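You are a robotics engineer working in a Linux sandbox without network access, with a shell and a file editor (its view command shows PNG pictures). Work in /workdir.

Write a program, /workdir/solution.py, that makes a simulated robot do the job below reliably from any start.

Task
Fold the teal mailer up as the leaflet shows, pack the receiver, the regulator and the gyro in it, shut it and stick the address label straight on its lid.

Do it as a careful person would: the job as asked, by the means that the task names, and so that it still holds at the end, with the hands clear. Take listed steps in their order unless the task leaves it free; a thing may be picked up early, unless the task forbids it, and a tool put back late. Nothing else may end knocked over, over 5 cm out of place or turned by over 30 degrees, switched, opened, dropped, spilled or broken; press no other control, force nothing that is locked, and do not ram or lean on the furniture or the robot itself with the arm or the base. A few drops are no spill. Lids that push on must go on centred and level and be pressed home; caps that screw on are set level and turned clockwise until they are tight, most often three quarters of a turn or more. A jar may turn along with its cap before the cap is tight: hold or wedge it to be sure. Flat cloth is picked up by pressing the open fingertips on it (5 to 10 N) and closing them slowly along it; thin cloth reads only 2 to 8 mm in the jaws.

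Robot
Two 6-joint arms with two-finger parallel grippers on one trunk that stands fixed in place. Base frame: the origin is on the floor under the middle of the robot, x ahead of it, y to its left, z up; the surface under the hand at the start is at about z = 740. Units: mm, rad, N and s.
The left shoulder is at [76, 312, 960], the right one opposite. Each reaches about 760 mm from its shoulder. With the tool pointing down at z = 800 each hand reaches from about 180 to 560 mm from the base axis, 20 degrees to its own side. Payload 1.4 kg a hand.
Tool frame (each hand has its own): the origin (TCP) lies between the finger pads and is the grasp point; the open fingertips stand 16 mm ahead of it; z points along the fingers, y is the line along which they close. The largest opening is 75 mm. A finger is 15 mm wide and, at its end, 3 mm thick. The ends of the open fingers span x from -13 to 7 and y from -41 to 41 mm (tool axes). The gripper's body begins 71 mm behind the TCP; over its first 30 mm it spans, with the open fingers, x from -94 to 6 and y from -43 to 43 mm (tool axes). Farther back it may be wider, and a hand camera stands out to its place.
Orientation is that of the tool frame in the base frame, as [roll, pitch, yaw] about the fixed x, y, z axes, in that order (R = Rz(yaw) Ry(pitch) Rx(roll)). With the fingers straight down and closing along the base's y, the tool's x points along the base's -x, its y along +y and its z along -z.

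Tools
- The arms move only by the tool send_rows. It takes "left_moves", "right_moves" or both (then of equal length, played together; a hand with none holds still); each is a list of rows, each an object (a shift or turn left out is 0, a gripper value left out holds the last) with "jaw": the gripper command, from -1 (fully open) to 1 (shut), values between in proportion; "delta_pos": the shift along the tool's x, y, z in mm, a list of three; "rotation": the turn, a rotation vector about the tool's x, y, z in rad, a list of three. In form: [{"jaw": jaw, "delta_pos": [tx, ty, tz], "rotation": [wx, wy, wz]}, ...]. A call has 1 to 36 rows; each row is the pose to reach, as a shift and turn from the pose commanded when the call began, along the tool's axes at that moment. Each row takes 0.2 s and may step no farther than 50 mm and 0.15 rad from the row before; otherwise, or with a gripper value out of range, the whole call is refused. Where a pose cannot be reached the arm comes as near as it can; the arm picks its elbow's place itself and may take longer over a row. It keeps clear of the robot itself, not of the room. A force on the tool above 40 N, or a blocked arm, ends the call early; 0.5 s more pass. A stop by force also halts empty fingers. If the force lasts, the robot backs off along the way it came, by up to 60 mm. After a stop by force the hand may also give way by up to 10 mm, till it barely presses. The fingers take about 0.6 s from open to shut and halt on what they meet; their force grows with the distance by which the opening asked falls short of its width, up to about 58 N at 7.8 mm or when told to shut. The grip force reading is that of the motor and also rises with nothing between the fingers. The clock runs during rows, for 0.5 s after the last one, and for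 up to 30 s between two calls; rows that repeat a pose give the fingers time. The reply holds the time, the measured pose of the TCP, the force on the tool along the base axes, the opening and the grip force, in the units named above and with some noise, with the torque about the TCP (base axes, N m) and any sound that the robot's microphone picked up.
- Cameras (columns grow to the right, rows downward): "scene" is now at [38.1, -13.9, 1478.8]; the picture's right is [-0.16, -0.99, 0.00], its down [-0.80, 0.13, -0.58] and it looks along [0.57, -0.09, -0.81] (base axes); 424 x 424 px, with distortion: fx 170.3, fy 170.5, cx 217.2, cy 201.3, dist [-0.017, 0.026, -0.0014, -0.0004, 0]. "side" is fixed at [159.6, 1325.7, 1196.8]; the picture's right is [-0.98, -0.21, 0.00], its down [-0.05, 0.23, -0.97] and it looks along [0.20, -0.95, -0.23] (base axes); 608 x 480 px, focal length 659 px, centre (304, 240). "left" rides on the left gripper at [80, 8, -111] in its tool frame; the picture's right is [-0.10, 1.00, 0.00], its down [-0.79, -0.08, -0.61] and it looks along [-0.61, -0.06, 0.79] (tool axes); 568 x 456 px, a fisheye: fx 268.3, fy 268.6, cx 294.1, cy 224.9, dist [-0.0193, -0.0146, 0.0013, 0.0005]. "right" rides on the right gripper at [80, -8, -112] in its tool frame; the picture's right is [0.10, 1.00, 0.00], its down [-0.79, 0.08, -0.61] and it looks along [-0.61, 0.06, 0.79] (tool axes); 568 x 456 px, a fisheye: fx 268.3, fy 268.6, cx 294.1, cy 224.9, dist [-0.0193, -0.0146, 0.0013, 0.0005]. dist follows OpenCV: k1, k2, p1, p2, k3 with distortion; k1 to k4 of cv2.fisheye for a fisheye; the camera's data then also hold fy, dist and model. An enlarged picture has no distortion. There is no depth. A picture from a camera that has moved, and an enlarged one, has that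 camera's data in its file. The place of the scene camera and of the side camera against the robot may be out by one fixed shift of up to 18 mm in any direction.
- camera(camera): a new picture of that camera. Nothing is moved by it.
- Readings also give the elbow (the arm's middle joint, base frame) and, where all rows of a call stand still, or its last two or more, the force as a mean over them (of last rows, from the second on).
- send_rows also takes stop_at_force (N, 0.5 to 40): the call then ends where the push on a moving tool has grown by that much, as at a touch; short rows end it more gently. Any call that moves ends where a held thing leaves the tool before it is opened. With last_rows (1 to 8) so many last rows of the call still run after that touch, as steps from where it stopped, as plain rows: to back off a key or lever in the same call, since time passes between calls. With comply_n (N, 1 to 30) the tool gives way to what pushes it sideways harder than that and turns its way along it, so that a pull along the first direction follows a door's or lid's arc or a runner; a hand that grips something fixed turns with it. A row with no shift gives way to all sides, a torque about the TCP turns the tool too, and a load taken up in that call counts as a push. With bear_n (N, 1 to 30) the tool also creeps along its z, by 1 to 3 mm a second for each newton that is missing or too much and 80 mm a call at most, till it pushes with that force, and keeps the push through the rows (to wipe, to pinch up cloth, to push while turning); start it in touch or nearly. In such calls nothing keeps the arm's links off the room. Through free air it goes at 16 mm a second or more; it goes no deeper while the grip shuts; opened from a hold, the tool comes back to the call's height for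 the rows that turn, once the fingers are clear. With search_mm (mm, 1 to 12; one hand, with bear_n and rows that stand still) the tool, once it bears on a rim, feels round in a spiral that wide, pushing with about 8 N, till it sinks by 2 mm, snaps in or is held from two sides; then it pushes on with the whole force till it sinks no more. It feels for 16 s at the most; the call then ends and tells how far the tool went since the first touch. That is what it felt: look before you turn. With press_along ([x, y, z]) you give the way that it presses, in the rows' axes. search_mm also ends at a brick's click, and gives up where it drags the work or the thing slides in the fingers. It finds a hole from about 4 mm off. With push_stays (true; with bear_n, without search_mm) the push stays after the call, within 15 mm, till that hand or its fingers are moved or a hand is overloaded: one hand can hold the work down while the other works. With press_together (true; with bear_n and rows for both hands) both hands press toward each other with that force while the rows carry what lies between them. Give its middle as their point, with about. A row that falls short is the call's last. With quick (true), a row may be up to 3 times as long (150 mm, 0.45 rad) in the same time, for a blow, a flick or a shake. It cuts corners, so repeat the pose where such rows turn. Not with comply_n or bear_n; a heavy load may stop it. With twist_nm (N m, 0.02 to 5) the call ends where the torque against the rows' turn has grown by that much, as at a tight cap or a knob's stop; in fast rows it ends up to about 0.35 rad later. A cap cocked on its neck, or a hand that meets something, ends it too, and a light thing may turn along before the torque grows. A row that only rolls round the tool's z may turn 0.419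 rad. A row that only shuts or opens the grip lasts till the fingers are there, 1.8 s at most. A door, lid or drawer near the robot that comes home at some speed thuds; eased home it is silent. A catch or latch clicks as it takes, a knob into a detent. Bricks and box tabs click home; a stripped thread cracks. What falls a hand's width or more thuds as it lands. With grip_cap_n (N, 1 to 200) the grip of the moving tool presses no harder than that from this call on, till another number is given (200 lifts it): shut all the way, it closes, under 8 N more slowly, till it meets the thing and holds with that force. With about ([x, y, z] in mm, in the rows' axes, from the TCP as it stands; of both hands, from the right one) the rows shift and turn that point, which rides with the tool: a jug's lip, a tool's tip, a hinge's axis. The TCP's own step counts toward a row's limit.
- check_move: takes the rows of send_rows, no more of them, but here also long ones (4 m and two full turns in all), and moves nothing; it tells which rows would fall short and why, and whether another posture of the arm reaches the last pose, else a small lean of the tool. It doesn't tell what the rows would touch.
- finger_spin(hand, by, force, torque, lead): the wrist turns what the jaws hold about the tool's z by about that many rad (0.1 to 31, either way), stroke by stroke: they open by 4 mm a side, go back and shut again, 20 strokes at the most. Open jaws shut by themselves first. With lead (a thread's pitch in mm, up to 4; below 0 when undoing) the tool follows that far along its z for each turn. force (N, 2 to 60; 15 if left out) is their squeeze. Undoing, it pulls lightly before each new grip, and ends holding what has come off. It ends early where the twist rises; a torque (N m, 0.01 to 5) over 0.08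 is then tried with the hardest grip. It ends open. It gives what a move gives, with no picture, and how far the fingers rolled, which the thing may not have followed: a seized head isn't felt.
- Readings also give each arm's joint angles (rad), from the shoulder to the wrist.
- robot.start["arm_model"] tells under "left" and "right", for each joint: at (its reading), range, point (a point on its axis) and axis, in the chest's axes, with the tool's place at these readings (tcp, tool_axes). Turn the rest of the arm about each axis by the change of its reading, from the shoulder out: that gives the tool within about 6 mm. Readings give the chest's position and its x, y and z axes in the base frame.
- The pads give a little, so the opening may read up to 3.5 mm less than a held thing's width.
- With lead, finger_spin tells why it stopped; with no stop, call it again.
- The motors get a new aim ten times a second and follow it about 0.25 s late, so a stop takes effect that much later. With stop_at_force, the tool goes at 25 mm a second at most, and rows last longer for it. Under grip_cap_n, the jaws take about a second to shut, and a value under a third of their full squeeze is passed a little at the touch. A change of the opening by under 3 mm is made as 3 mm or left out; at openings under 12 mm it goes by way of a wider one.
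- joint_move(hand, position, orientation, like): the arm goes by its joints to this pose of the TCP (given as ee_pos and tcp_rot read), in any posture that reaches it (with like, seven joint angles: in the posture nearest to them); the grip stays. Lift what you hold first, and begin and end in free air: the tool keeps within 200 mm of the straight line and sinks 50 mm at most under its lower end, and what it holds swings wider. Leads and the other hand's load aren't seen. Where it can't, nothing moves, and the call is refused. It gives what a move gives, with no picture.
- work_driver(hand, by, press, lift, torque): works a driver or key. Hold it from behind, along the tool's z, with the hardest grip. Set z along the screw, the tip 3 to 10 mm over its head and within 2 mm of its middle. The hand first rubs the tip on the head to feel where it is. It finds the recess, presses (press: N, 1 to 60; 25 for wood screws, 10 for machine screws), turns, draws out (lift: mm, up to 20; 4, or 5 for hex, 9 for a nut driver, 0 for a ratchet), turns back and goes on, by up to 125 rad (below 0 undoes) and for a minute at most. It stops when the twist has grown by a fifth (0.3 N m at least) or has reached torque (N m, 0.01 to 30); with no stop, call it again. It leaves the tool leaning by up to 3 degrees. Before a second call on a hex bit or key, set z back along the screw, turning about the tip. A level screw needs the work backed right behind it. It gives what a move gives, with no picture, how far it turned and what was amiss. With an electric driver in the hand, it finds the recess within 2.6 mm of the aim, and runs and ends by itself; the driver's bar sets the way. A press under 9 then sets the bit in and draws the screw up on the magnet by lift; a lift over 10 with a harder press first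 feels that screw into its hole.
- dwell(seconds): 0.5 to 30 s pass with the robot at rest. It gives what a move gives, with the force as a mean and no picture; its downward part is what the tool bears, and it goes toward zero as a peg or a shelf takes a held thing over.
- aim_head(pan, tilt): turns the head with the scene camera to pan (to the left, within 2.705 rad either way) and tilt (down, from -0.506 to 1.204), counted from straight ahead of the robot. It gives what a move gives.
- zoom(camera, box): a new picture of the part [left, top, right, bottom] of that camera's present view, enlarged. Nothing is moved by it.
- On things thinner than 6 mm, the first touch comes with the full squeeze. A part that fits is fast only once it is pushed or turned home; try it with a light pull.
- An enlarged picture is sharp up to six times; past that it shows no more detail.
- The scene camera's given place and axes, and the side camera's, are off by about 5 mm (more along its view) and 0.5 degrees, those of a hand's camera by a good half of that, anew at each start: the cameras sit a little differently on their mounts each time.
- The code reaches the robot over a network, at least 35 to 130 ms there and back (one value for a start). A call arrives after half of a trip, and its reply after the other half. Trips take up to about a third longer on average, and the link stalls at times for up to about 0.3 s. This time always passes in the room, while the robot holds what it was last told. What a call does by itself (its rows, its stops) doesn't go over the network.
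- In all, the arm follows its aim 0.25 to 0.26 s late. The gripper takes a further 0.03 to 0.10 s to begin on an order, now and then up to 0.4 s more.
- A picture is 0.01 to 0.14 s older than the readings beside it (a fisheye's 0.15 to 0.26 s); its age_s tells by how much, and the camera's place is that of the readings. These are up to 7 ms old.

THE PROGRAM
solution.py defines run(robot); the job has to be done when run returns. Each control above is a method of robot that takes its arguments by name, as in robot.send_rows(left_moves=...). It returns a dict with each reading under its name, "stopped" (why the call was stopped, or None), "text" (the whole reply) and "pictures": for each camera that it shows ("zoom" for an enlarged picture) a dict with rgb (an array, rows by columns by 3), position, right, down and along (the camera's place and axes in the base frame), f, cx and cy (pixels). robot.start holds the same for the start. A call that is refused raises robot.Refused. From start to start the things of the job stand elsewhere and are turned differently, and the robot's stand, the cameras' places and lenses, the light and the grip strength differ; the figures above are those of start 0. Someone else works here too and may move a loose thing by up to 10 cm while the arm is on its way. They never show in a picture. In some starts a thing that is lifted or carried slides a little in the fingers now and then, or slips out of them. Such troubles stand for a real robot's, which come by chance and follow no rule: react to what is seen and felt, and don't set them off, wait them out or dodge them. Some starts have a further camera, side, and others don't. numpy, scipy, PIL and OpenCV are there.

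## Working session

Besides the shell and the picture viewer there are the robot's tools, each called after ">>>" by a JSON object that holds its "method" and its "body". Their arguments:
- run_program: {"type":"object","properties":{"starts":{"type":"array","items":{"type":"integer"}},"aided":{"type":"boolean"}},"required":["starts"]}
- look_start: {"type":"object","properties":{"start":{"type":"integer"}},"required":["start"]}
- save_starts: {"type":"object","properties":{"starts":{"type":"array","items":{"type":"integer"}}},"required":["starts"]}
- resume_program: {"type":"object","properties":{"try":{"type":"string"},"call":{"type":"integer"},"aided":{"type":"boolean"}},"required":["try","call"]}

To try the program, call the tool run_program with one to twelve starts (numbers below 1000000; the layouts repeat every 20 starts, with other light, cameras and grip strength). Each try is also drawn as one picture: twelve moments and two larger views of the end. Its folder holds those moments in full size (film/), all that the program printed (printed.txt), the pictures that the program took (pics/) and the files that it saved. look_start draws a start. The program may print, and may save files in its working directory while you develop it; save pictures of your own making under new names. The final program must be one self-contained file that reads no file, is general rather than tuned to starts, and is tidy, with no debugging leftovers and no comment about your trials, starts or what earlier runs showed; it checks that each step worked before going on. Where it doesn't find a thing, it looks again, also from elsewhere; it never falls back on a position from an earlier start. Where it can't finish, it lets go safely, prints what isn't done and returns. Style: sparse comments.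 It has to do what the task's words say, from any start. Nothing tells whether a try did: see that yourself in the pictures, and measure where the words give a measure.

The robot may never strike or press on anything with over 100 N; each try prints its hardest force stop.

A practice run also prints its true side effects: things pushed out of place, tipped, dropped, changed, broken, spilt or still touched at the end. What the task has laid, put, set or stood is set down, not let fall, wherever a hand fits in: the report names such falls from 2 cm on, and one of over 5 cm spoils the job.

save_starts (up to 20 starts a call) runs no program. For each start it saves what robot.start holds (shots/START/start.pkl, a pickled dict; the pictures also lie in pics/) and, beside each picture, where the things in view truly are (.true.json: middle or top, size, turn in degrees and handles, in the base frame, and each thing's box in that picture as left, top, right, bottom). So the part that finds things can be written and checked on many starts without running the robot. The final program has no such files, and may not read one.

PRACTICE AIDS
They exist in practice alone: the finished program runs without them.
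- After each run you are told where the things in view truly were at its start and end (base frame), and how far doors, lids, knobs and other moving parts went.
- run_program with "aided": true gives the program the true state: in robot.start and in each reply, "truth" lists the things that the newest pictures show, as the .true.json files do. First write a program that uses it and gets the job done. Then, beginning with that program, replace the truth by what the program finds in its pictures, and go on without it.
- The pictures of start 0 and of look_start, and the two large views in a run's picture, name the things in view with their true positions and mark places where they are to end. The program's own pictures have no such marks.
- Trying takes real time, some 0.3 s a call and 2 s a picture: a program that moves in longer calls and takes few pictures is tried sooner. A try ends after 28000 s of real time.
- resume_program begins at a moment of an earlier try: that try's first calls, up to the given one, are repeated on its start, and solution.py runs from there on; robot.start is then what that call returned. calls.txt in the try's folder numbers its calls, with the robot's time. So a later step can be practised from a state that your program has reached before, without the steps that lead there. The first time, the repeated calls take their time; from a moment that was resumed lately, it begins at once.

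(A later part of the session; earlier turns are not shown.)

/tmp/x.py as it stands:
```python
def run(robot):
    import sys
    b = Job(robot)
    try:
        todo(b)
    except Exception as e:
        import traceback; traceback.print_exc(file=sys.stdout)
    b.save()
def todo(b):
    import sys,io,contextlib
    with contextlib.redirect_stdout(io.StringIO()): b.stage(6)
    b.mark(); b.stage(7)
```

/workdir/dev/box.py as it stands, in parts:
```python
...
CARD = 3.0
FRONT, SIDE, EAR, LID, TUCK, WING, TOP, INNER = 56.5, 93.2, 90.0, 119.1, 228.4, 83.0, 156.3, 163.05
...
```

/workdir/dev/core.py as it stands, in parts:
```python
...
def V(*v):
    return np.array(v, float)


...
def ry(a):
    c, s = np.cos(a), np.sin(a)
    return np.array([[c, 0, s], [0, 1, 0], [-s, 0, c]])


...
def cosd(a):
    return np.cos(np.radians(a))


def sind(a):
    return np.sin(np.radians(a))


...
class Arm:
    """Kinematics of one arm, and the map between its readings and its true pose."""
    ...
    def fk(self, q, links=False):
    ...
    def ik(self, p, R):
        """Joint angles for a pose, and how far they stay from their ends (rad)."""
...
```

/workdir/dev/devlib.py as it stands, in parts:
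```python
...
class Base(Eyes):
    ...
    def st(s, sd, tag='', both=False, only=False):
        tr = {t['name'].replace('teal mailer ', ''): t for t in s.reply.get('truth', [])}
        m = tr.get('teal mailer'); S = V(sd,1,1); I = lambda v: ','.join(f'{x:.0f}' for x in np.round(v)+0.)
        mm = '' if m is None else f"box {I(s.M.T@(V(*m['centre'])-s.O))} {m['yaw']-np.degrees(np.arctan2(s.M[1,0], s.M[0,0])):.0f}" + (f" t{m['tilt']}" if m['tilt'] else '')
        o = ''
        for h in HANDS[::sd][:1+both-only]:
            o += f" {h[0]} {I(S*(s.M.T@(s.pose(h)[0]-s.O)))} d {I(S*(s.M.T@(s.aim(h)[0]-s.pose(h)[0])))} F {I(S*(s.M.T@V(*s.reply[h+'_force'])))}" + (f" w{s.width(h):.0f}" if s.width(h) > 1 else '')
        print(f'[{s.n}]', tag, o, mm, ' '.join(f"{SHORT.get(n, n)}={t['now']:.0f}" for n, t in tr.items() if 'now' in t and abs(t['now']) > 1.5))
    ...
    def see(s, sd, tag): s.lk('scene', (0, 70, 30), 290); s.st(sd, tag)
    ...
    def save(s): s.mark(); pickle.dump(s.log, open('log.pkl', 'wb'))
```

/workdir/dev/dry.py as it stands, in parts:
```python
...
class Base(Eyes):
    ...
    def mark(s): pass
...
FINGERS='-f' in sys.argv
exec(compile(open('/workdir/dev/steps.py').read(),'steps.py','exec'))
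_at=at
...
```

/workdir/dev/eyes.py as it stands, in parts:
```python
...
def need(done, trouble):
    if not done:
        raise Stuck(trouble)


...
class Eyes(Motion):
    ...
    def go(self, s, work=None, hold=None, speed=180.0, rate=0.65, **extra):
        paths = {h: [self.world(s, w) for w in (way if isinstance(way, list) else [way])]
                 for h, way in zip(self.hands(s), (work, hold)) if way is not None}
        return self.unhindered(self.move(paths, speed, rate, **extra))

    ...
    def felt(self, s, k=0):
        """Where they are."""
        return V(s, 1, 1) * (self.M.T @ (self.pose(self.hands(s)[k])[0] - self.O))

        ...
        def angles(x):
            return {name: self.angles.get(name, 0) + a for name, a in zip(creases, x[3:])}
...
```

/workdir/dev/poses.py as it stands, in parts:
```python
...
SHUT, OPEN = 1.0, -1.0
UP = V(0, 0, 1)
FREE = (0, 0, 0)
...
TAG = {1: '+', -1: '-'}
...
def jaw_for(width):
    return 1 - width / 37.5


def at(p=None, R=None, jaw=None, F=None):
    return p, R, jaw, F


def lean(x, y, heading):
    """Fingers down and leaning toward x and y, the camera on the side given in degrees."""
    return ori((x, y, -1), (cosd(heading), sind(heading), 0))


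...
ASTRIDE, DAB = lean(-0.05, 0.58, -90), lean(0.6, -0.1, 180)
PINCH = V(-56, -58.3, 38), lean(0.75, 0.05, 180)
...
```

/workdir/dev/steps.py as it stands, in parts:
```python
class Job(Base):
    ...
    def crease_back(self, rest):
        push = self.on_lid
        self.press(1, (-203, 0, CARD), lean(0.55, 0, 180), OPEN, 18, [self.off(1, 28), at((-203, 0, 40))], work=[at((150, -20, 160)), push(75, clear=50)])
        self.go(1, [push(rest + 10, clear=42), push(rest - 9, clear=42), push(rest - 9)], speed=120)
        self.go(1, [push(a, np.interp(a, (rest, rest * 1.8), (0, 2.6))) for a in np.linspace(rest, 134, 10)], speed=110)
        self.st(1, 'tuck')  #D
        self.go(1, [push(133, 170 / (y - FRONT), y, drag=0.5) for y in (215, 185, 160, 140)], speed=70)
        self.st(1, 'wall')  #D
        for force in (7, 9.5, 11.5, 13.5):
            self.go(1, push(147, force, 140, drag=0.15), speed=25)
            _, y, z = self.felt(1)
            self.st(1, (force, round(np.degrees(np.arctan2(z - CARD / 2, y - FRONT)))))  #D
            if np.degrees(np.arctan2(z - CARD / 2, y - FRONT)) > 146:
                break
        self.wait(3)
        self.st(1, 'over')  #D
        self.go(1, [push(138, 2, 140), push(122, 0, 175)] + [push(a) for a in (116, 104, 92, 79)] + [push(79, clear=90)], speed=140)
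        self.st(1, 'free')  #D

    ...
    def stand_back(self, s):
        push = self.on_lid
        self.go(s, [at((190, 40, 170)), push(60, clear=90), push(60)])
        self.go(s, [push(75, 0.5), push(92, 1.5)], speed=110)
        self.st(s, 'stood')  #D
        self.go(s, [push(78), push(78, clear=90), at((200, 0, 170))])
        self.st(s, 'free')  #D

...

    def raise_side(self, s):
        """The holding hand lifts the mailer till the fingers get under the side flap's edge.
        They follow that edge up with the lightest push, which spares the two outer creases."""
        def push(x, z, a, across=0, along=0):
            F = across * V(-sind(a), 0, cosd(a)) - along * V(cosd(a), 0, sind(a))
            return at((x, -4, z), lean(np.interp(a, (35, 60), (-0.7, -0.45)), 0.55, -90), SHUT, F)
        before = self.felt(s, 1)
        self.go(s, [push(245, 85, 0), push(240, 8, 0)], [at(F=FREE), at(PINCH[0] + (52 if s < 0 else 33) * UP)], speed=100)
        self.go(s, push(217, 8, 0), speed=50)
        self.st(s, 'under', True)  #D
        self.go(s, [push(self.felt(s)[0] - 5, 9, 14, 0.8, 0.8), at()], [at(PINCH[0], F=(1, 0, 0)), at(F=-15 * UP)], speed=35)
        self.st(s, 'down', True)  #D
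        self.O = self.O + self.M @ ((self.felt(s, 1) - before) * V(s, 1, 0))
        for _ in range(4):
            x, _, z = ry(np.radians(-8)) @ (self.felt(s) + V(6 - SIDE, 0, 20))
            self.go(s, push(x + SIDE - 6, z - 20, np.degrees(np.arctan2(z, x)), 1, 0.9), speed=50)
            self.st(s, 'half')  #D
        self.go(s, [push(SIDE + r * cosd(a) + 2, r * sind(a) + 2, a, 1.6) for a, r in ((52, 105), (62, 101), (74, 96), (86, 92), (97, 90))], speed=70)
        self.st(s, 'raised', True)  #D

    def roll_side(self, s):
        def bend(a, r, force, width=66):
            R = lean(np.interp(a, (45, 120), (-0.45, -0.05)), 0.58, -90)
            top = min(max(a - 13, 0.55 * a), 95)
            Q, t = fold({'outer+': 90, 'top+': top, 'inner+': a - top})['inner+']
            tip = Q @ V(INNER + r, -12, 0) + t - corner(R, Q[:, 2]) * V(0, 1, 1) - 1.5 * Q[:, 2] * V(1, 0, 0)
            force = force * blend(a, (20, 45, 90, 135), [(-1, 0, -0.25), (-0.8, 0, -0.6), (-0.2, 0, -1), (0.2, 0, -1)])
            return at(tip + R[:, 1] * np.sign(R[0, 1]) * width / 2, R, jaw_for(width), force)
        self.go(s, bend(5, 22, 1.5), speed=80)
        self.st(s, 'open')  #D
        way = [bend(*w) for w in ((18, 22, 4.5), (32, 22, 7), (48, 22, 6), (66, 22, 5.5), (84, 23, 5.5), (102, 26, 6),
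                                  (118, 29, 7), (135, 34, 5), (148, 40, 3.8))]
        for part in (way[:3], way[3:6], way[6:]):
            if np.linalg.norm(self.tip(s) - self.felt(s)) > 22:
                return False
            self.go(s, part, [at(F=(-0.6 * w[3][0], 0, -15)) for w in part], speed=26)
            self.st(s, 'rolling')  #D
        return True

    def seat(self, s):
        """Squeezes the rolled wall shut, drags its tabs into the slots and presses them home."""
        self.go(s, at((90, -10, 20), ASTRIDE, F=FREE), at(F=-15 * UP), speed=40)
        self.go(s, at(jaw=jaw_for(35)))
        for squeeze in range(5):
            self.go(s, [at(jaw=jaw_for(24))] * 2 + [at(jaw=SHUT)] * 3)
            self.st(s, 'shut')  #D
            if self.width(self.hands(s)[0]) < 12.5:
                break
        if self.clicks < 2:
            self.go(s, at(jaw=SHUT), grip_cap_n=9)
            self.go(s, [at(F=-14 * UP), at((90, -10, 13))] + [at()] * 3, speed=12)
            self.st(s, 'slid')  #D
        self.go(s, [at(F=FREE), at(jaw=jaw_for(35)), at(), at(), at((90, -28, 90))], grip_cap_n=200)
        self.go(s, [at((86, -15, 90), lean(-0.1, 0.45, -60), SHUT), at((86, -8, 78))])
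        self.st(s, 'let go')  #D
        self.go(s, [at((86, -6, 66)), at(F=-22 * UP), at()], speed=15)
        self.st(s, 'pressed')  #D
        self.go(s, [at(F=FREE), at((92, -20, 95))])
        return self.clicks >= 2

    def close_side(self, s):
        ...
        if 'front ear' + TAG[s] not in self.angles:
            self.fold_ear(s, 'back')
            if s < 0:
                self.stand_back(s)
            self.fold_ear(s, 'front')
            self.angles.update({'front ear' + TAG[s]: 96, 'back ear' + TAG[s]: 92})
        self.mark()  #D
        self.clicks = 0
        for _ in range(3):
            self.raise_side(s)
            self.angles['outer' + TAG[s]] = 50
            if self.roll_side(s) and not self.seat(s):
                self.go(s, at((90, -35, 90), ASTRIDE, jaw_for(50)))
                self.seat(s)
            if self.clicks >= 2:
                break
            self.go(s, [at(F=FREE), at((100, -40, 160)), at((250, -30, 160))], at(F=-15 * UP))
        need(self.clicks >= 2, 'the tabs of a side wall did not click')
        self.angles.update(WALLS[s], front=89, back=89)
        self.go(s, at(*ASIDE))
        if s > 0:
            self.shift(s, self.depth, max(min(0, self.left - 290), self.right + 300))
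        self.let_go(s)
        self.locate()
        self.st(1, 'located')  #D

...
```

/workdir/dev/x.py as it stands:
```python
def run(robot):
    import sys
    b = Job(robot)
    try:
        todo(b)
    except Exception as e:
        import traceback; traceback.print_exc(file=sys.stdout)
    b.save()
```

```bash
cd /workdir && python3 - <<'E'
p='dev/steps.py'; t=open(p).read()
a=t.index("    def raise_side"); b=t.index("    def roll_side")
t=t[:a]+'''    def raise_side(self, s):
        """The holding hand lifts the mailer till the fingers get under the side flap's edge.
        They follow that edge up with the lightest push, which spares the two outer creases."""
        def push(x, z, a, across=0, along=0):
            F = across * V(-sind(a), 0, cosd(a)) - along * V(cosd(a), 0, sind(a))
            return at((x, -4, z), lean(np.interp(a, (35, 60), (-0.7, -0.45)), 0.55, -90), SHUT, F)

        def arc(angles, force):
            return [push(SIDE + r * cosd(a) + 2, r * sind(a) + 2, a, force) for a in angles for r in [122 - a / 3]]
        before = self.felt(s, 1)
        self.go(s, [push(245, 85, 0), push(240, 8, 0)], [at(F=FREE), at(PINCH[0] + (52 if s < 0 else 33) * UP)], speed=100)
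        self.go(s, push(217, 8, 0), speed=50)
        self.st(s, 'under', True)  #D
        self.go(s, [push(self.felt(s)[0] - 5, 9, 14, 0.8, 0.8), at()], [at(PINCH[0], F=(1, 0, 0)), at(F=-15 * UP)], speed=35)
        self.st(s, 'down', True)  #D
        self.O = self.O + self.M @ ((self.felt(s, 1) - before) * V(s, 1, 0))
        for _ in range(4):
            x, _, z = ry(np.radians(-8)) @ (self.felt(s) + V(6 - SIDE, 0, 20))
            self.go(s, push(x + SIDE - 6, z - 20, np.degrees(np.arctan2(z, x)), 1, 0.9), speed=50)
            self.st(s, 'half')  #D
        self.go(s, arc((52, 62, 74, 86, 97), 1.6), speed=70)
        self.st(s, 'raised', True)  #D
        if s < 0:  # the lid's weight has bent the back wall out, and its ear would be in the way
            self.go(s, arc((80, 60, 38), 0) + [push(225, 85, 38)], speed=110)
            self.stand_back(s)
            self.go(s, [push(225, 85, 38), *arc([38], 0)])
            self.go(s, arc((52, 62, 74, 86, 95), 1.2), speed=70)
            self.st(s, 'again', True)  #D

'''+t[b:]
t=t.replace('''    def seat(self, s):
''','''    def reroll_side(self, s):
        """Gets astride a side wall that has sprung open, and stands it up again."""
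        if s < 0:
            self.stand_back(s)
        R = lean(-0.5, 0.58, -90)
        self.go(s, [at((150, -25, 120), R, jaw_for(40)), at((132, -10, 78))])
        self.st(s, 'above')  #D
        for way in (at((116, -10, 47)), at((98, -10, 55), lean(-0.3, 0.58, -90), F=(-1, 0, 0)), at((76, -10, 52), ASTRIDE, F=(-2, 0, -2)), at((76, -10, 24), F=(-1, 0, -4))):
            self.go(s, way, speed=35)
            self.st(s, 'reroll')  #D
        return True

    def seat(self, s):
''')
t=t.replace('''        self.go(s, [at((86, -15, 90), lean(-0.1, 0.45, -60), SHUT), at((86, -8, 78))])
        self.st(s, 'let go')  #D
        self.go(s, [at((86, -6, 66)), at(F=-22 * UP), at()], speed=15)
        self.st(s, 'pressed')  #D
        self.go(s, [at(F=FREE), at((92, -20, 95))])
        return self.clicks >= 2
''','''        if self.clicks:
            self.go(s, [at((86, -15, 90), lean(-0.1, 0.45, -60), SHUT), at((86, -8, 78))])
            self.st(s, 'let go')  #D
            self.go(s, [at((86, -6, 66)), at(F=-22 * UP), at()], speed=15)
            self.st(s, 'pressed')  #D
            self.go(s, [at(F=FREE), at((92, -20, 95))])
''')
a=t.index("        for _ in range(3):\n            self.raise_side(s)"); b=t.index("        need(self.clicks >= 2, 'the tabs of")
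t=t[:a]+'''        for _ in range(3):
            if self.reroll_side(s) if 'inner' + TAG[s] in self.angles else self.roll_side(s):
                self.angles.update({'outer' + TAG[s]: 50, 'top' + TAG[s]: 45, 'inner' + TAG[s]: 65})
                self.seat(s)
            if self.clicks >= 2:
                break
            self.go(s, [at(F=FREE), at((100, -40, 160)), at((250, -30, 160))], at(F=-15 * UP))
'''+t[b:]
t=t.replace('''        self.go(s, bend(5, 22, 1.5), speed=80)
''','''        self.raise_side(s)
        self.go(s, bend(5, 22, 1.5), speed=80)
''')
t=t.replace("""np.degrees(np.arctan2(z - CARD / 2, y - FRONT)) > 146:""","""np.degrees(np.arctan2(z - CARD / 2, y - FRONT)) > 148:""")
open(p,'w').write(t)
E
cat > dev/x1.py <<'E'
def todo(b):
    import sys; sys.stdout=open('out.txt','w',buffering=1)
    s=-1 if 'outer-' not in b.angles else 1
    b.clicks=0; b.st(s,'start',True); print(b.roll_side(s)); b.mark()
    b.go(s, [at(F=FREE), at((80, -30, 100)), at((100, -40, 160)), at((250, -30, 160))], at(F=-15 * UP)); b.see(s,'sprung'); b.mark()
    b.reroll_side(s); b.seat(s); print(b.clicks)
E
./mk "dev/x.py dev/x1.py" 104 108 1
for s in 2 11 6; do echo == $s; W=150 ./o 104 $s | sed -n '/STAGE 9/,$p' | grep -vE "locate|^ +[\^~]|File|^    [a-z]" | head -32; done
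```

```text
== 2
STAGE 9
  spot white [437.5 -33.7 805. ] -135.0 -0.21 0 0.0
  spot white [437.5 -33.7 805. ] -135.0 -0.21 0 0.0
  spot white [ 255.2 -354.   815.1] -91.6 0.89 106 0.93
label ((4.833333333333334), -1, 80, (10, 30), (10, 20))
  spot white [ 334.7 -348.7  814.2] -88.2 0.67 21 0.31
  spot white [ 334.7 -348.7  814.2] -88.2 0.67 21 0.31
truth [249.0, -356.0, 815.0] -93.0
[338]  ! left hand out of reach, approached as far as the arm can: row 2 (row 2: the arm would meet the robot's body; short by 9.0 mm and 0.0 rad)
[339]  ! left hand out of reach, approached as far as the arm can: row 1 (row 1: the arm would meet the robot's body; short by 8.0 mm and 0.017 rad)
[340]  ! left hand out of reach, approached as far as the arm can: row 1 (row 1: the arm would meet the robot's body; short by 7.0 mm and 0.017 rad)
[341] label  l 59,-36,-9 d 0,0,0 F 0,0,0 w22 r -47,-23,136 d 0,-1,-1 F 0,0,0 box -344,116,-74 -0 T=88 L=91
   label [ 347.4 -119.9   74. ] -1.0 0 [815.0, 816.0]
[342]  ! left hand out of reach, approached as far as the arm can: row 1 (row 1: the arm would meet the robot's body; short by 5.0 mm and 0.017 rad)
[343] peeled  l 60,-35,-10 d 0,0,0 F 0,0,1 w16 r -47,-23,136 d 0,-1,-1 F 0,0,0 box -344,116,-74 -0 T=88 L=91
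   label [ 347.4 -119.9   74. ] -1.0 0 [815.0, 816.0]
  spot white [ 255.  -354.   815.3] -91.6 0.88 106 0.93
RETRY the label was missed
[348]  ! left hand out of reach, approached as far as the arm can: row 12 (row 12: the arm would meet the robot's body; short by 42.0 mm and 0.017 rad
  spot white [317.8 -34.  805. ] -136.1 -0.21 1 0.03
  spot white [317.8 -34.  805. ] -136.1 -0.21 1 0.03
  spot white [ 255.2 -354.   815.1] -91.6 0.89 106 0.94
label ((4.833333333333334), -1, 80, (10, 30), (10, 20))
  spot white [ 252.  -354.7  824.3] -91.2 0.65 84 0.86
truth [249.0, -356.0, 815.0] -93.0
[361] label  l 25,-27,14 d 2,5,-3 F -1,0,1 r -45,-21,126 d -1,0,-1 F 0,1,0 box -344,122,-83 -1 T=88 L=91
   label [ 350.4 -118.8   85. ] 1.0 5 [815.0, 836.0]
[363] peeled  l 14,-36,81 d 3,-1,-8 F 1,0,0 r -45,-21,126 d -1,0,-1 F 0,1,0 box -344,122,-83 -1 T=88 L=91
   label [ 353.8 -130.7  129. ] -1.0 40 [838.0, 903.0]
  spot white [ 262.8 -366.5  815.2] -67.3 0.02 17 0.34
  spot white [ 262.8 -366.5  815.2] -67.3 0.02 17 0.34
[371] over  l 17,-28,119 d 2,5,0 F 0,0,0 r -148,32,149 d -1,-1,1 F -1,-2,0 box 3,0,1 -1 L=91 T=88
== 11
STAGE 9
  spot white [427.6 -19.2 804.9] -49.3 -0.21 2 0.04
  spot white [427.6 -19.2 804.9] -49.3 -0.21 2 0.04
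  spot white [ 359.2 -358.7  814.9] -70.0 0.92 106 0.93
label ((5.339787943906732), -1, 80, (10, 30), (10, 20))
  spot white [ 359.3 -359.2  826.4] -68.8 0.65 103 0.85
truth [359.0, -356.0, 815.0] -70.0
[341]  ! left hand out of reach, approached as far as the arm can: row 2 (row 2: the arm would meet the robot's body; short by 6.0 mm and 0.0 rad)
[342]  ! left hand out of reach, approached as far as the arm can: row 1 (row 1: the arm would meet the robot's body; short by 7.0 mm and 0.017 rad)
[343]  ! left hand out of reach, approached as far as the arm can: row 1 (row 1: the arm would meet the robot's body; short by 7.0 mm and 0.017 rad)
[344] label  l 62,-31,-13 d 0,0,0 F 2,0,0 w16 r 8,-135,126 d 1,0,-3 F -1,0,0 box -346,147,-85 -22 T=88 L=91
   label [373.2  -5.5  74. ] 21.0 0 [815.0, 816.0]
[346] peeled  l 16,-38,56 d 1,2,16 F 0,-1,-1 w13 r 7,-135,127 d 1,0,-3 F 0,1,-1 box -346,147,-85 -22 L=91 T=88
   label [373.2  -5.5  74. ] 21.0 0 [815.0, 816.0]
  spot white [ 358.7 -365.   814.9] -129.4 -0.13 6 0.15
  spot white [ 358.7 -365.   814.9] -129.4 -0.13 6 0.15
[354] over  l 23,-29,113 d -4,5,6 F 0,0,1 w13 r -149,31,149 d 0,0,1 F -1,-1,0 box -4,-2,1 0 L=91 T=88
   label [373.2  -5.5  74. ] 21.0 0 [815.0, 816.0]
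MARK 354
[356] laid  l 34,-32,73 d -5,8,1 F 0,-1,2 w13 r -149,32,149 d -1,0,1 F 0,-2,0 box -4,-2,1 0 L=91 T=88
   label [373.2  -5.5  74. ] 21.0 0 [815.0, 816.0]
[360] out  l 62,-46,86 d -4,6,2 F 0,0,-1 w13 r -7,9,65 d 2,1,0 F -1,1,11 box -4,-2,1 0 L=91 T=88
   label [373.2  -5.5  74. ] 21.0 0 [815.0, 816.0]
[368] dabbed  l 228,-38,174 d 2,-2,-4 F 0,0,0 r -151,-2,151 d 1,2,-1 F 0,3,-1 box -4,-2,1 0 L=91
   label [373.2  -5.5  74. ] 21.0 0 [815.0, 816.0]
  spot white [420.6 -46.6 805. ] -134.8 -0.22 1 0.02
  spot white [420.6 -46.6 805. ] -134.8 -0.22 1 0.02
RETRY the label is not on the lid
  spot white [412.2 -46.9 805. ] -135.0 -0.21 0 0.0
  spot white [412.2 -46.9 805. ] -135.0 -0.21 0 0.0
  spot white [ 359.  -358.5  815. ] -70.0 0.92 106 0.93
label ((5.339810979899097), -1, 80, (10, 30), (10, 20))
== 6
STAGE 9
  spot white [427.7   9.3 805. ] -44.6 -0.2 1 0.02
  spot white [427.7   9.3 805. ] -44.6 -0.2 1 0.02
  spot white [ 312.1 -403.1  815. ] -58.1 0.93 105 0.95
label ((6.993303982289684), 1, 10, (42, 10), (20, 25))
[353]  ! the right forearm leant on something, up to 7 N
[354]  ! the right forearm leant on something, up to 7 N
  spot white [ 307.8 -406.6  814.9] -58.5 0.93 106 0.95
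truth [318.0, -404.0, 815.0] -58.0
[356]  ! the right forearm leant on something, up to 17 N | stopped in row 2 (right hand): the arm was blocked; the commanded pose is now the measured
RETRY a hand ran into something
[359]  ! the right forearm leant on something, up to 25 N
[360]  ! the right forearm leant on something, up to 16 N
  spot white [426.3  10.7 805. ] -43.4 -0.2 1 0.02
  spot white [426.3  10.7 805. ] -43.4 -0.2 1 0.02
  spot white [ 312.1 -403.1  815. ] -58.1 0.93 105 0.95
label ((6.999100655480979), 1, 10, (42, 10), (20, 25))
[366]  ! the right forearm leant on something, up to 19 N | stopped in row 10 (right hand): the arm was blocked; the commanded pose is now the measure
RETRY a hand ran into something
[369]  ! the right forearm leant on something, up to 17 N
[370]  ! the right forearm leant on something, up to 22 N | stopped in row 3 (right hand): the arm was blocked; the commanded pose is now the measured
  spot white [425.6   9.4 805. ] -44.8 -0.2 1 0.02
  spot white [425.6   9.4 805. ] -44.8 -0.2 1 0.02
  spot white [ 312.2 -403.1  815. ] -58.0 0.92 105 0.95
label ((6.995888981930759), 1, 10, (42, 10), (20, 25))
[376]  ! the right forearm leant on something, up to 6 N
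[377]  ! the right forearm leant on something, up to 6 N
  spot white [ 308.  -407.1  814.7] -58.5 0.94 105 0.95
truth [318.0, -404.0, 815.0] -58.0
[379]  ! the right forearm leant on something, up to 28 N | stopped in row 2 (right hand): the arm was blocked (forearm on something outside); the com
Traceback (most recent call last):
```

>>> {"method": "resume_program", "body": {"try": "104_start1", "call": 108, "aided": true}}

```text
start 1: the program ran to its end; ended at 318 s after 37 calls; force stops 0; side effects: ml box front is still touched; picture: runs/110_start1/film.png
truly, at the start (base frame, mm): teal mailer middle [237.0, 4.0, 741.0], turned -77.0 degrees; receiver middle [443.0, 393.0, 752.0], turned 61.0 degrees; teal mailer inside top [241.0, 5.0, 743.0], turned -77.0 degrees; regulator middle [510.0, 360.0, 753.0], turned 68.0 degrees; gyro middle [376.0, 426.0, 752.0], turned 70.0 degrees; address label middle [278.0, -338.0, 815.0], turned -98.0 degrees; teal mailer back wall middle [323.0, 23.0, 741.0], turned to -0.0 degrees (shut 90.0, open 0.0); teal mailer right outer wall middle [264.0, -118.0, 741.0], turned to -0.0 degrees (shut 90.0, open 0.0); teal mailer right back ear middle [346.0, -89.0, 741.0], turned to 0.0 degrees (shut 90.0, open 0.0); teal mailer right wall top middle [271.0, -152.0, 741.0], turned to 0.0 degrees (shut 90.0, open 0.0); teal mailer front wall middle [151.0, -15.0, 741.0], turned to -0.0 degrees (shut 90.0, open 0.0); teal mailer right front ear middle [177.0, -127.0, 741.0], turned to -0.0 degrees (shut 90.0, open 0.0); spares tray middle [443.0, 393.0, 746.0], turned 64.0 degrees; teal mailer lid middle [407.0, 42.0, 741.0], turned to -0.0 degrees (shut 90.0, open 0.0); teal mailer right inner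 wall middle [279.0, -185.0, 741.0], turned to 0.0 degrees (shut 90.0, open 0.0); teal mailer right lid wing middle [430.0, -60.0, 741.0], turned to 0.0 degrees (shut 90.0, open 0.0)
truly, at the end (base frame, mm): teal mailer middle [387.0, -3.0, 742.0], turned -90.0 degrees; receiver middle [443.0, 393.0, 752.0], turned 61.0 degrees; teal mailer inside top [391.0, -3.0, 743.0], turned -90.0 degrees; regulator middle [510.0, 360.0, 753.0], turned 68.0 degrees; gyro middle [376.0, 426.0, 752.0], turned 70.0 degrees; address label middle [278.0, -338.0, 815.0], turned -98.0 degrees; teal mailer left wall top middle [387.0, 87.0, 804.0], turned to 93.7 degrees (shut 90.0, open 0.0); teal mailer right front ear middle [329.0, -118.0, 772.0], turned to -1.0 degrees (shut 90.0, open 0.0); teal mailer front wall middle [329.0, -3.0, 773.0], turned to 88.1 degrees (shut 90.0, open 0.0); teal mailer left front ear middle [354.0, 87.0, 773.0], turned to 89.5 degrees (shut 90.0, open 0.0); teal mailer left outer wall middle [387.0, 90.0, 773.0], turned to 89.6 degrees (shut 90.0, open 0.0); teal mailer left inner wall middle [387.0, 83.0, 773.0], turned to 85.6 degrees (shut 90.0, open 0.0); teal mailer left lid wing middle [446.0, 102.0, 860.0], turned to 0.7 degrees (shut 90.0, open 0.0); teal mailer left back ear middle [419.0, 87.0, 773.0], turned to 89.5 degrees (shut 90.0, open 0.0); teal mailer right outer wall middle [387.0, -128.0, 742.0], turned to 0.2 degrees (shut 90.0, open 0.0); teal mailer lid middle [446.0, -3.0, 860.0], turned to 1.0 degrees (shut 90.0, open 0.0)
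truly, parts that move: teal mailer back wall turns from 90 (shut) to 0 (open) degrees: -0 at the start, -0 to 91.3 on the way, 86.9 at the end; teal mailer right outer wall turns from 90 (shut) to 0 (open) degrees: -0 at the start, -0 to 0.2 on the way, 0.2 at the end; teal mailer right back ear turns from 90 (shut) to 0 (open) degrees: 0 at the start, -8.5 to 0 on the way, -7.6 at the end; teal mailer right wall top turns from 90 (shut) to 0 (open) degrees: 0 at the start, 0 to 0.2 on the way, 0.2 at the end; teal mailer front wall turns from 90 (shut) to 0 (open) degrees: -0 at the start, -0 to 88.3 on the way, 88.1 at the end; teal mailer right front ear turns from 90 (shut) to 0 (open) degrees: -0 at the start, -1.1 to -0 on the way, -1 at the end; teal mailer lid turns from 90 (shut) to 0 (open) degrees: -0 at the start, -0 to 1.7 on the way, 1 at the end; teal mailer right inner wall turns from 90 (shut) to 0 (open) degrees: 0 at the start, 0 to 0 on the way, -0 at the end
```

```bash
cd /workdir && ./o 110
```

```text
[108] start  l 156,-35,84 d 1,0,0 F 0,2,-2 r -56,-62,36 d 3,-2,2 F -1,-1,17 w2 box -3,1,2 0 F=86 Lfe=97 Lbe=84
[110] under  l 219,-7,4 d -2,3,4 F 1,1,0 r -58,-59,89 d 2,0,1 F 0,0,-2 w2 box 0,-6,27 0 t26 F=62 Lbe=84 Lfe=97 Rbe=-8
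[111] down  l 215,-3,9 d -1,-1,0 F 3,0,-1 r -61,-63,36 d 5,5,2 F -2,-2,20 w2 box 1,-2,1 0 Li=4 Lt=5 Lo=7 Rbe=-8 B=76 Lbe=84
[112] half  l 214,-2,28 d 0,-2,-1 F 2,1,-2 box -3,-2,2 0 Li=7 Lt=8 Lo=12 Lbe=84 Lfe=97 Rbe=-8
[113] half  l 205,-2,46 d 0,-2,-1 F 0,0,-3 box -3,-2,2 0 Li=8 Lt=9 Lo=20 Lbe=84 Lfe=97 Rbe=-8
[114] half  l 196,-2,62 d 0,-2,-1 F 2,0,0 box -3,-2,1 0 Li=9 Lt=10 Lo=27 Lbe=84 Lfe=97 Rbe=-8
[115] half  l 184,-2,77 d 0,-2,-1 F 1,0,-1 box -3,-2,2 0 Li=9 Lt=10 Lo=36 Lbe=84 Lfe=97
[116] raised  l 88,-1,91 d -3,-3,0 F 3,-1,2 r -56,-62,36 d 5,4,2 F -1,-1,18 w2 box -3,-2,1 0 Li=9 Lt=12 Lo=91 Lfe=97 Lbe=91
[119] stood  l 56,57,179 d 2,6,4 F 0,1,0 box -3,-2,2 0 L=2 Rbe=-8
[120] free  l 200,1,169 d 0,-1,1 F 1,1,0 box -3,-2,2 0 Rbe=-8 B=85
[122] again  l 90,-2,91 d -2,-2,1 F 4,-2,1 r -56,-62,36 d 5,4,2 F -1,-2,19 w2 box -3,-2,1 0 Li=7 Lt=9 Lo=91 Lfe=97 Lbe=92
[123] open  l 120,-2,85 d 4,-4,-4 F 0,1,0 w66 box -3,-2,2 0 Li=6 Lt=10 Lo=91 Lfe=97 Lbe=92
[124] rolling  l 96,-6,75 d 9,0,0 F 3,0,2 w66 box -3,-2,2 0 Lt=43 Li=12 Lo=91 Lfe=97 Lbe=92
[125] rolling  l 92,-7,55 d 1,1,5 F 0,0,4 w66 box -3,-2,1 0 Li=13 Lfe=97 B=84
[126] rolling  l 97,-9,27 d -1,3,5 F -2,0,3 w66 box -3,-2,1 0 Lfe=94 Li=53 B=85
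True
MARK 126
[128] sprung  l 250,-30,159 d 0,0,1 F 0,1,0 w66 box -3,-2,2 0 Rbe=-8 B=85
MARK 128
[130] stood  l 57,57,180 d 1,6,4 F 0,2,0 box -3,-2,2 0 L=2 Rbe=-8 Li=24
[131] free  l 200,1,169 d 0,-1,1 F 0,3,0 box -3,-2,2 0 Rbe=-8 Li=24 B=85 Lt=51
[132] above  l 133,-13,75 d -1,3,3 F 1,-1,1 w40 box -3,-2,2 0 Li=26 Lt=55 Lo=50 Lbe=84
[133] reroll  l 112,-10,55 d 4,0,-8 F 4,-4,9 w40 box -3,-2,1 0 Lt=80 Li=35 Lo=57 Lfe=96 Lbe=102
[134] reroll  l 92,-7,63 d 6,-3,-8 F 1,-2,1 w40 box -3,-2,1 0 Lt=72 Li=33 Lo=75 Lfe=98 Lbe=87
[135] reroll  l 75,-8,53 d 1,-2,-1 F 2,-1,3 w40 box -3,-2,1 0 Lt=81 Li=34 Lfe=97 B=85
[136] reroll  l 76,-12,19 d 0,2,5 F -1,0,2 w40 box -3,-2,1 0 Li=52 Lfe=93 B=85
[139] shut  l 92,-8,24 d -2,-2,-4 F -2,-1,2 w9 box -4,-1,2 0 Li=110 Lt=70 B=85
[141]  ! heard: click, click
[141] slid  l 93,-11,8 d -3,1,5 F -1,0,11 w10 box -4,-1,1 0 Li=99 Lt=81 B=87
[143] let go  l 86,-8,76 d 0,0,2 F 0,-1,1 box -4,-1,2 0 Lt=82 Li=98
[144] pressed  l 87,-12,60 d -1,6,6 F -2,0,22 box -4,-1,1 0
2
MARK 145
```

```bash
cd /workdir && sed -i 's/for way in (at((116, -10, 47)), at((98, -10, 55), lean/for way in (at((116, -10, 53)), at((96, -10, 60), lean/' dev/steps.py && cat dev/geo.py | head -40; cat dev/d5.py d4; python3 - <<'E'
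import pickle
exec(''.join(open(f'/workdir/dev/{n}.py').read() for n in ('core','box','sight','poses')))
np.set_printoptions(precision=0,suppress=True,linewidth=200)
for s,h,calls in ((2,'left',(338,339,340,342,348)),(11,'left',(341,342,343)),(6,'right',(353,354,356,359,366,379))):
    log=pickle.load(open(f'/workdir/runs/104_start{s}/log.pkl','rb')); a=Arm(h)
    for c in calls:
        r=log[c-1][2]; q=a.ik(V(*r[h+'_ee_pos']),Rotation.from_euler('xyz',r[h+'_tcp_rot']).as_matrix())[0]
        p,R,sh,el,wr,hub,mo=a.fk(q,True)
        balls = np.vstack([p + a.BODY @ R.T, wr, hub, hub - 75 * mo])
        room = np.linalg.norm(np.maximum(np.abs(balls - (0, 0, 830)) - (160, 450, 30), 0), axis=1) - a.RADII
        print(s,c,'p',p,'el',el,'wr',wr,'hub',hub,'mo',hub-75*mo,'room',room)
E
```

```text
"""offline checks: hand shape, distances, drawing"""
import sys; sys.path.insert(0,'/workdir/dev')
exec(open('/workdir/dev/core.py').read()+open('/workdir/dev/box.py').read())
from scipy.spatial import cKDTree
np.set_printoptions(precision=1, suppress=True, linewidth=200)
def _finger():
    P=[]
    for z in np.arange(16,-59,-4.):
        x0=np.interp(-z,[-16,32,43,53],[-6,-48,-60,-94]); t=np.interp(-z,[-16,12,60],[3,7,25])
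        for x in np.linspace(x0,6.5,max(int((6.5-x0)/5),2)+1): P+=[(x,0,z),(x,t,z)]
        for y in np.arange(0,t,5): P+=[(x0,y,z),(6.5,y,z)]
    return np.array(P)
FING=_finger()
def _box(lo,hi,d=8):
    g=np.stack(np.meshgrid(*[np.linspace(a,b,int((b-a)/d)+2) for a,b in zip(lo,hi)],indexing='ij'),-1).reshape(-1,3)
    return g[((g==lo)|(g==hi)).any(1)]
def _cyl(a,b,r,d=9):
    a,b=V(*a),V(*b); z=unit(b-a); x=unit(np.cross(z,[.3,.5,.81])); y=np.cross(z,x)
    return np.array([a+(b-a)*t+r*(np.cos(u)*x+np.sin(u)*y) for t in np.linspace(0,1,int(np.linalg.norm(b-a)/d)+2) for u in np.arange(0,6.28,d/r)]+[a,b])
BODY=np.vstack([_box((-94,-43,-86),(6,43,-60)),_cyl((-44,0,-86),(-44,0,-195),29),_box((-92,-15,-108),(-72,15,-86))])
CAMB=np.vstack([_box((-15,-5,-126),(80,5,-116)),_box((74,-18,-134),(100,18,-106))])
def parts(arm,q,width):
    p,R,sh,el,wr,hub,mo=arm.fk(q,True)
    f=np.vstack([(FING+[0,width/2,0])*[1,s,1] for s in (1,-1)])
    ac=rz(arm.sign*q[0])[:,1]
    return dict(finger=p+f@R.T, body=p+BODY@R.T, cam=p+CAMB@R.T,
        wrist=np.vstack([_cyl(hub-mo*30,hub-mo*100,31),_cyl(wr-ac*42,wr+ac*42,33),_cyl(wr,hub,40)]), fore=_cyl(wr,el,36,14))
def sheet(angles,d=4):
    out={}
    for n,(R,t) in fold(angles).items():
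        o=np.array(PANELS[n][3],np.float32); lo,hi=o.min(0),o.max(0)
        g=[(x,y) for x in np.arange(lo[0],hi[0],d) for y in np.arange(lo[1],hi[1],d) if cv2.pointPolygonTest(o,(float(x),float(y)),False)>0]
        for a,b in zip(o,np.roll(o,1,0)): g+=[a+(b-a)*u for u in np.linspace(0,1,int(np.linalg.norm(b-a)/2)+2)]
        g=np.array(g); out[n]=np.c_[g,np.full(len(g),1.5)]@R.T+t
    return out
def plank(P):
    d=np.maximum(np.abs(P-[0,0,830])-[160,450,30],0); return np.linalg.norm(d,axis=1).min()
def frame(x,y,yaw): return V(x,y,740),rz(np.radians(yaw))
def check(F,angles,tag='',draw=None,**hands):
    """hands: r=(tip,R,width) in the M frame"""
from dry import *
import io,contextlib
n=int(sys.argv[1]); b=Job(n); b.verbose=False
for k in range(int(max(sys.argv[2]))+1):
    b.verbose=str(k) in sys.argv[2]
    if b.verbose: b.stage(k)
    else:
        with contextlib.redirect_stdout(io.StringIO()): b.stage(k)
#!/bin/bash
cd /workdir; (python3 dev/d4.py 0,1,2,3,4,5,6,7,8,9 $1 > /tmp/o1 & python3 dev/d4.py 10,11,12,13,14,15,16,17,18,19 $1 > /tmp/o2; wait; cat /tmp/o1 /tmp/o2) 2>&1 | grep -v '^   time' | cut -c1-260
2 338 p [ 211. -287.  822.] el [ 144.   88. 1122.] wr [210. -81. 947.] hub [ 233. -139.  907.] mo [ 248. -177.  971.] room [114. 103.  41.  24.  53.   1.  55.  47. 105.]
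2 339 p [ 211. -287.  822.] el [ 144.   88. 1122.] wr [210. -81. 946.] hub [ 233. -139.  907.] mo [ 248. -176.  970.] room [114. 103.  40.  24.  52.   1.  55.  47. 105.]
2 340 p [ 210. -287.  822.] el [ 144.   87. 1122.] wr [210. -81. 946.] hub [ 233. -140.  907.] mo [ 248. -177.  970.] room [113. 102.  40.  23.  52.   1.  55.  47. 105.]
2 342 p [ 210. -287.  821.] el [ 144.   87. 1122.] wr [211. -81. 946.] hub [ 234. -139.  906.] mo [ 249. -176.  969.] room [114. 103.  40.  24.  53.   0.  55.  47. 105.]
2 348 p [215. 162. 915.] el [  16.  298. 1216.] wr [ 225.  308. 1075.] hub [ 237.  308. 1002.] mo [ 311.  312. 1014.] room [160. 121. 116.  63. 115.  94. 180. 121. 179.]
11 341 p [ 302. -299.  816.] el [ 157.   79. 1104.] wr [ 238. -106.  953.] hub [ 262. -161.  910.] mo [ 279. -201.  971.] room [173. 150. 108.  84.  94.   1.  76.  74. 127.]
11 342 p [ 303. -299.  813.] el [ 157.   78. 1103.] wr [ 237. -106.  951.] hub [ 261. -161.  908.] mo [ 279. -201.  969.] room [173. 150. 108.  84.  93.  -2.  74.  72. 125.]
11 343 p [ 303. -300.  815.] el [ 157.   78. 1103.] wr [ 237. -106.  951.] hub [ 261. -162.  908.] mo [ 278. -201.  970.] room [173. 149. 108.  84.  93.  -0.  74.  72. 125.]
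6 353 p [ 274. -461.  884.] el [ 107. -381. 1214.] wr [ 215. -568. 1083.] hub [ 211. -561. 1010.] mo [ 249. -626. 1002.] room [163. 184.  87. 120. 140.  69. 213. 153. 206.]
6 354 p [ 274. -461.  884.] el [ 107. -381. 1214.] wr [ 215. -568. 1083.] hub [ 211. -561. 1010.] mo [ 249. -626. 1002.] room [163. 184.  87. 120. 140.  69. 214. 153. 206.]
6 356 p [ 267. -459.  852.] el [ 115. -397. 1208.] wr [ 212. -569. 1051.] hub [ 207. -560.  978.] mo [ 243. -625.  968.] room [149. 163.  69.  94. 115.  38. 186. 128. 186.]
6 359 p [ 242. -446.  883.] el [ 110. -395. 1209.] wr [ 207. -583. 1071.] hub [ 196. -562. 1002.] mo [ 228. -625.  977.] room [137. 159.  66. 102. 124.  76. 209. 144. 185.]
6 366 p [ 272. -461.  880.] el [ 108. -382. 1213.] wr [ 217. -568. 1081.] hub [ 213. -560. 1007.] mo [ 251. -625.  999.] room [161. 182.  85. 118. 138.  68. 212. 152. 205.]
6 379 p [ 275. -463.  850.] el [ 116. -395. 1208.] wr [ 216. -566. 1051.] hub [ 212. -560.  977.] mo [ 250. -625.  971.] room [156. 168.  76.  98. 119.  33. 185. 129. 190.]
```

```bash
cd /workdir && ls shots/6/pics runs/104_start6/film; python3 - <<'E'
from PIL import Image
import glob
f=[glob.glob('/workdir/shots/6/pics/*scene.png')[0], sorted(glob.glob('/workdir/runs/104_start6/film/*'))[-1], glob.glob('/workdir/shots/2/pics/*scene.png')[0]]
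ims=[Image.open(x).convert('RGB') for x in f]; ims=[i.resize((int(i.width*560/i.height),560)) for i in ims]
W=Image.new('RGB',(sum(i.width for i in ims),560)); x=0
for i in ims: W.paste(i,(x,0)); x+=i.width
W.save('/workdir/pics/a.png')
E
```

```text
runs/104_start6/film:
00_0s.png
01_34s.png
02_57s.png
03_100s.png
04_148s.png
05_190s.png
06_276s.png
07_344s.png
08_484s.png
09_670s.png
10_744s.png
11_837s.png

shots/6/pics:
000_left.json
000_left.png
000_left.true.json
000_right.json
000_right.png
000_right.true.json
000_scene.json
000_scene.png
000_scene.true.json
000_side.json
000_side.png
000_side.true.json
```

View /workdir/pics/a.png

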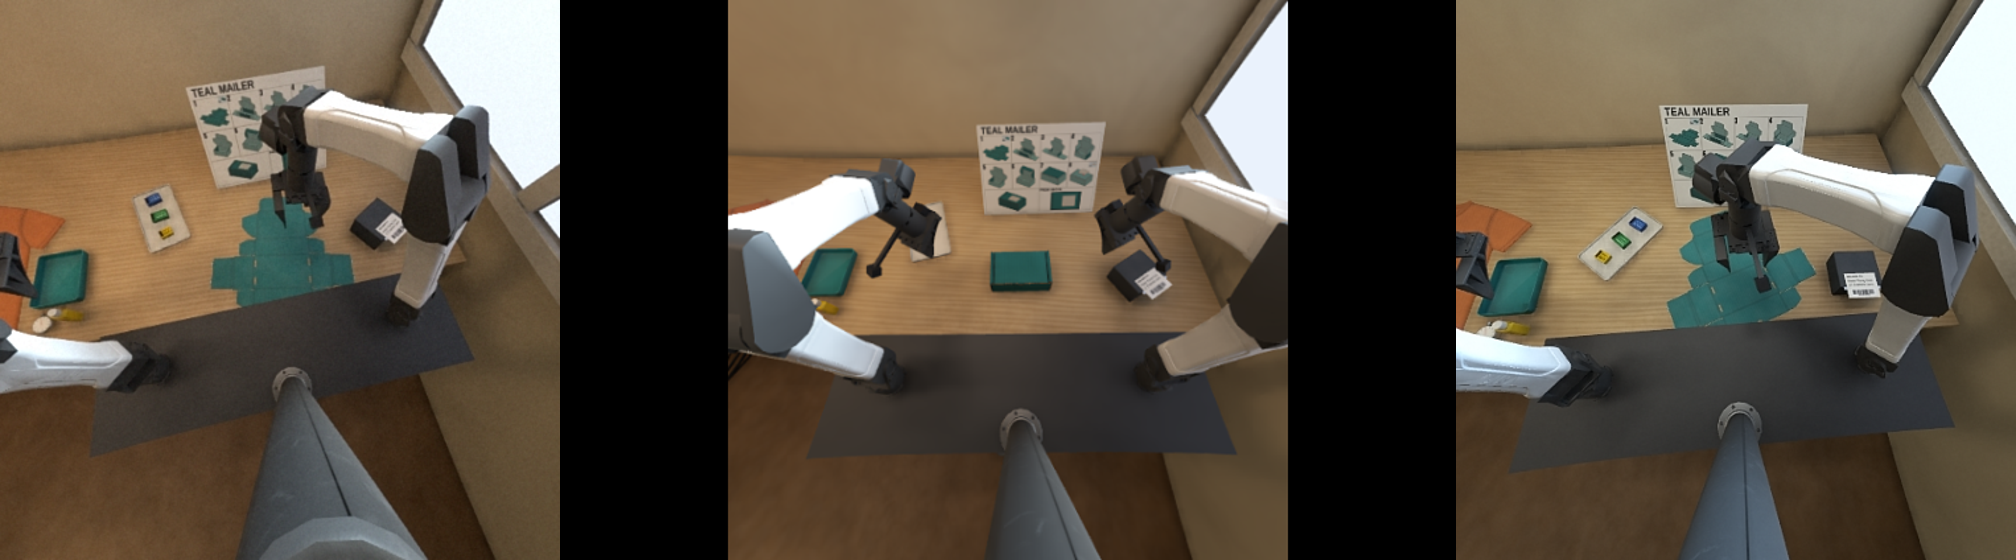

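```bash
cd /workdir && sed -n 40,62p dev/geo.py | cut -c1-220; sed -n 1,75p dev/dry.py | cut -c1-200
```

```text
    """hands: r=(tip,R,width) in the M frame"""
    O,M=F; S=sheet(angles); names=np.concatenate([[n]*len(v) for n,v in S.items()]); T=cKDTree(np.vstack(list(S.values()))); H={}; out=tag
    for k,(tip,R,w) in hands.items():
        a=Arm({'r':'right','l':'left'}[k]); q,m=a.ik(O+M@V(*tip)-M@R@TIP,M@R); P=parts(a,q,w); j=np.minimum(q-a.LOW,a.HIGH-q).argmin()
        out+=f' | {k} m{np.degrees(m):.0f}(j{j+1}) plank{plank(np.vstack(list(P.values()))):.0f}'
        P={n:(v-O)@M for n,v in P.items()}; H[k]=P
        for n,v in P.items():
            d,i=T.query(v); b=d.argmin()
            if d[b]<15: out+=f' {n}:{names[i[b]]}={d[b]-1.5:.0f}'
            if n!='finger' and v[:,2].min()<15: out+=f' {n}:table={v[:,2].min():.0f}'
    if len(H)==2:
        d=[(cKDTree(v).query(u)[0].min(),n,m) for n,u in H['r'].items() for m,v in H['l'].items()]; d=min(d); out+=f' | gap {d[0]:.0f} {d[1]}-{d[2]}'
    print(out)
    if draw is not None:
        ims=[]
        for A in (V([1,0,0],[0,-1,0],[0,0,1]),V([1,0,0],[0,0,-1],[0,-1,0]),V([0,1,0],[0,0,-1],[1,0,0])):
            im=np.full((330,420,3),255,np.uint8); L=[(np.vstack(list(S.values())),(150,150,0))]+[(v,{'finger':(0,0,200),'cam':(0,160,0)}.get(n,(60,60,60) if k=='r' else (160,100,100))) for k in H for n,v in H[k].items() 
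            Q=np.vstack([v@A.T for v,c in L]); C=np.vstack([np.tile(c,(len(v),1)) for v,c in L]); o=Q[:,2].argsort(); u=(Q[o,:2]*.75+[210,165 if A[2,2] else 300]).astype(int); ok=(u>=0).all(1)&(u<[420,330]).all(1)
            im[u[ok,1],u[ok,0]]=C[o][ok]; cv2.putText(im,tag,(3,12),0,.4,(0,0,0)); ims.append(im)
        draw.append(np.hstack(ims))
def show(draw): cv2.imwrite('/workdir/pics/a.png',np.vstack(draw))
LAY=[(334,-87,-80),(237,4,-77),(294,-36,-70),(259,39,-109),(258,-112,-104),(399,-82,-75),(279,-43,-100),(263,-44,-102),(263,9,-109),(394,142,-101),(356,-23,-76),(333,47,-114),(411,-11,-71),(349,-32,-84),(374,-110,-62),(2
def mir(tip,z,x,w=0,s=1): m=V(s,1,1); return (V(*tip)*m,ori(V(*z)*m,V(*x)*m),w)
"""dry run: steps against a fake robot; prints the tightest clearances of each call"""
import sys; sys.path.insert(0,'/workdir/dev')
exec(open('/workdir/dev/geo.py').read())
from lay import truth
exec(open('/workdir/dev/sight.py').read()+open('/workdir/dev/poses.py').read()+open('/workdir/dev/eyes.py').read())
LAST={}
_fold=fold
def fold(angles):
    LAST.update(angles); return _fold(angles)
class W(tuple): pass
_S={}
def cloud(A):
    k=tuple(sorted((n,round(float(v))) for n,v in A.items()))
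    if k not in _S:
        if 'flat' not in _S: _S['flat']=sheet({},5)
        F=_fold(A); P={n:v@F[n][0].T+F[n][1] for n,v in _S['flat'].items()}
        Q=np.vstack(list(P.values()))
        if 'tip' in A: c=V(0,-FRONT,0); Q=np.vstack([v if n.startswith('front') else (v-c)@rx(np.radians(A['tip'])).T+c for n,v in P.items()])
        _S[k]=(cKDTree(Q),np.concatenate([[n]*len(v) for n,v in P.items()]))
    return _S[k]
def things(n):
    T=truth(n); P=np.array([T[k]['centre'] for k in ('receiver','regulator','gyro')]); d=np.linalg.svd(P[:,:2]-P[:,:2].mean(0))[2][0]; l=T['address label']; L=rz(np.radians(l['yaw']))
    B={'tray':(V(*P.mean(0)[:2],746),rz(np.arctan2(d[1],d[0])),V(125,70,6)),'feeder':(V(*l['centre'][:2],777.5)+L@V(0,48,0),L,V(60,59,37.5)),'label':(V(*l['centre']),L,V(42,35,1)),
       'leaflet':(V(LAY[n][0]+[365,366,295,335,333,295,358,322,335,365,338,330,320,312,322,327,335,375,345,318][n],LAY[n][1]-20,740)+ry(np.radians(35))@V(0,0,150),ry(np.radians(35)),V(2,250,150))}
    for k in ('receiver','regulator','gyro','sunscreen'):
        if k in T: B[k]=(V(*T[k]['centre']),rz(np.radians(T[k]['yaw'])),V(*T[k]['size'])/2)
    return B
def apart(P,B): return np.linalg.norm(np.maximum(np.abs((P-B[0])@B[1])-B[2],0),axis=1).min()
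class Base(Eyes):
    verbose=True; slack=.6; picking=False
    def __init__(s,n):
        L=LAY[n]; s.B=things(n); s.truth=truth(n); s.angles={}; s.worst={}
        s.arm={h:Arm(h) for h in HANDS}; s.O,s.M=frame(*L); s.A={}; s.w={h:75 for h in HANDS}; s.time=0; s.rows=[]; s.draw=[]; s.wa={}; s.clicks=2
        for h,a in s.arm.items():
            a.q=a.goal=a.drive=a.ik(V(315,-250*a.sign,957),ori((0,0,-1),(-1,0,0)))[0]; a.sent=a.read=a.fk(a.q)
    def pose(s,h): return s.aim(h)
    reply={'stopped':None}
    def locate(s,*a): return 0
    def see(s,*a): pass
    def lab(s,*a): pass
    def settle(s,*a): pass
    def pinches(s,*a): return True
    def hand_view(s,*a): pass
    def calibrate(s): return True
    def scene_view(s,*a): pass
    def survey(s):
        s.edge=min(P[...,0].min() for P in mailer(s.O,s.M,{})); g=np.stack(np.meshgrid(np.arange(s.edge+10,800,5),np.arange(-520,520,5),740.),-1).reshape(-1,3); ok=g[:,0]>s.B['leaflet'][0][0]-86
        for k,B in s.B.items():
            if k!='leaflet': ok|=(np.abs((g-B[0])@B[1])[:,:2]<B[2][:2]).all(1)
        s.taken=g[ok]
    def st(s,*a,**k): pass
    def mark(s): pass
    def lk(s,*a): pass
    def width(s,h): return s.w[h]
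    def call(s,name,**k): s.time+=k.get('seconds',0)+.2
    def move(s,paths,*a,**k):
        n=max(len(w) for w in paths.values()); s.ways=None
        for i in range(n):
            s.wa=s.was[i] if getattr(s,'was',None) and i<len(s.was) else s.wa
            Motion.move(s,{h:[w[min(i,len(w)-1)]] for h,w in paths.items()},*a,**k)
        s.was=None; s.time+=.7; s.report(); return True
    def travel(s,*a,**k): Motion.travel(s,*a,**k); s.time+=.7; s.report(); return True
    def play(s,steps,**k):
        n=len(next(iter(steps.values()))); s.time+=.2*n
        for i in range(n):
            D={}
            for h,seq in steps.items():
                a=s.arm[h]; q,jaw,F=seq[i]; a.q=a.goal=q; a.push=F
                if jaw is not None: s.w[h]=(1-jaw)*37.5
            if i==n-1 or i%3==2: s.look_over(list(steps),i==n-1)
        return True
    def look_over(s,hs,end):
        T,names=cloud({**s.A,**s.wa}); H={}; R=s.rows
        for h,a in s.arm.items():
            P=parts(a,a.q,s.w[h]); H[h]={n:(v-s.O)@s.M for n,v in P.items()}
```

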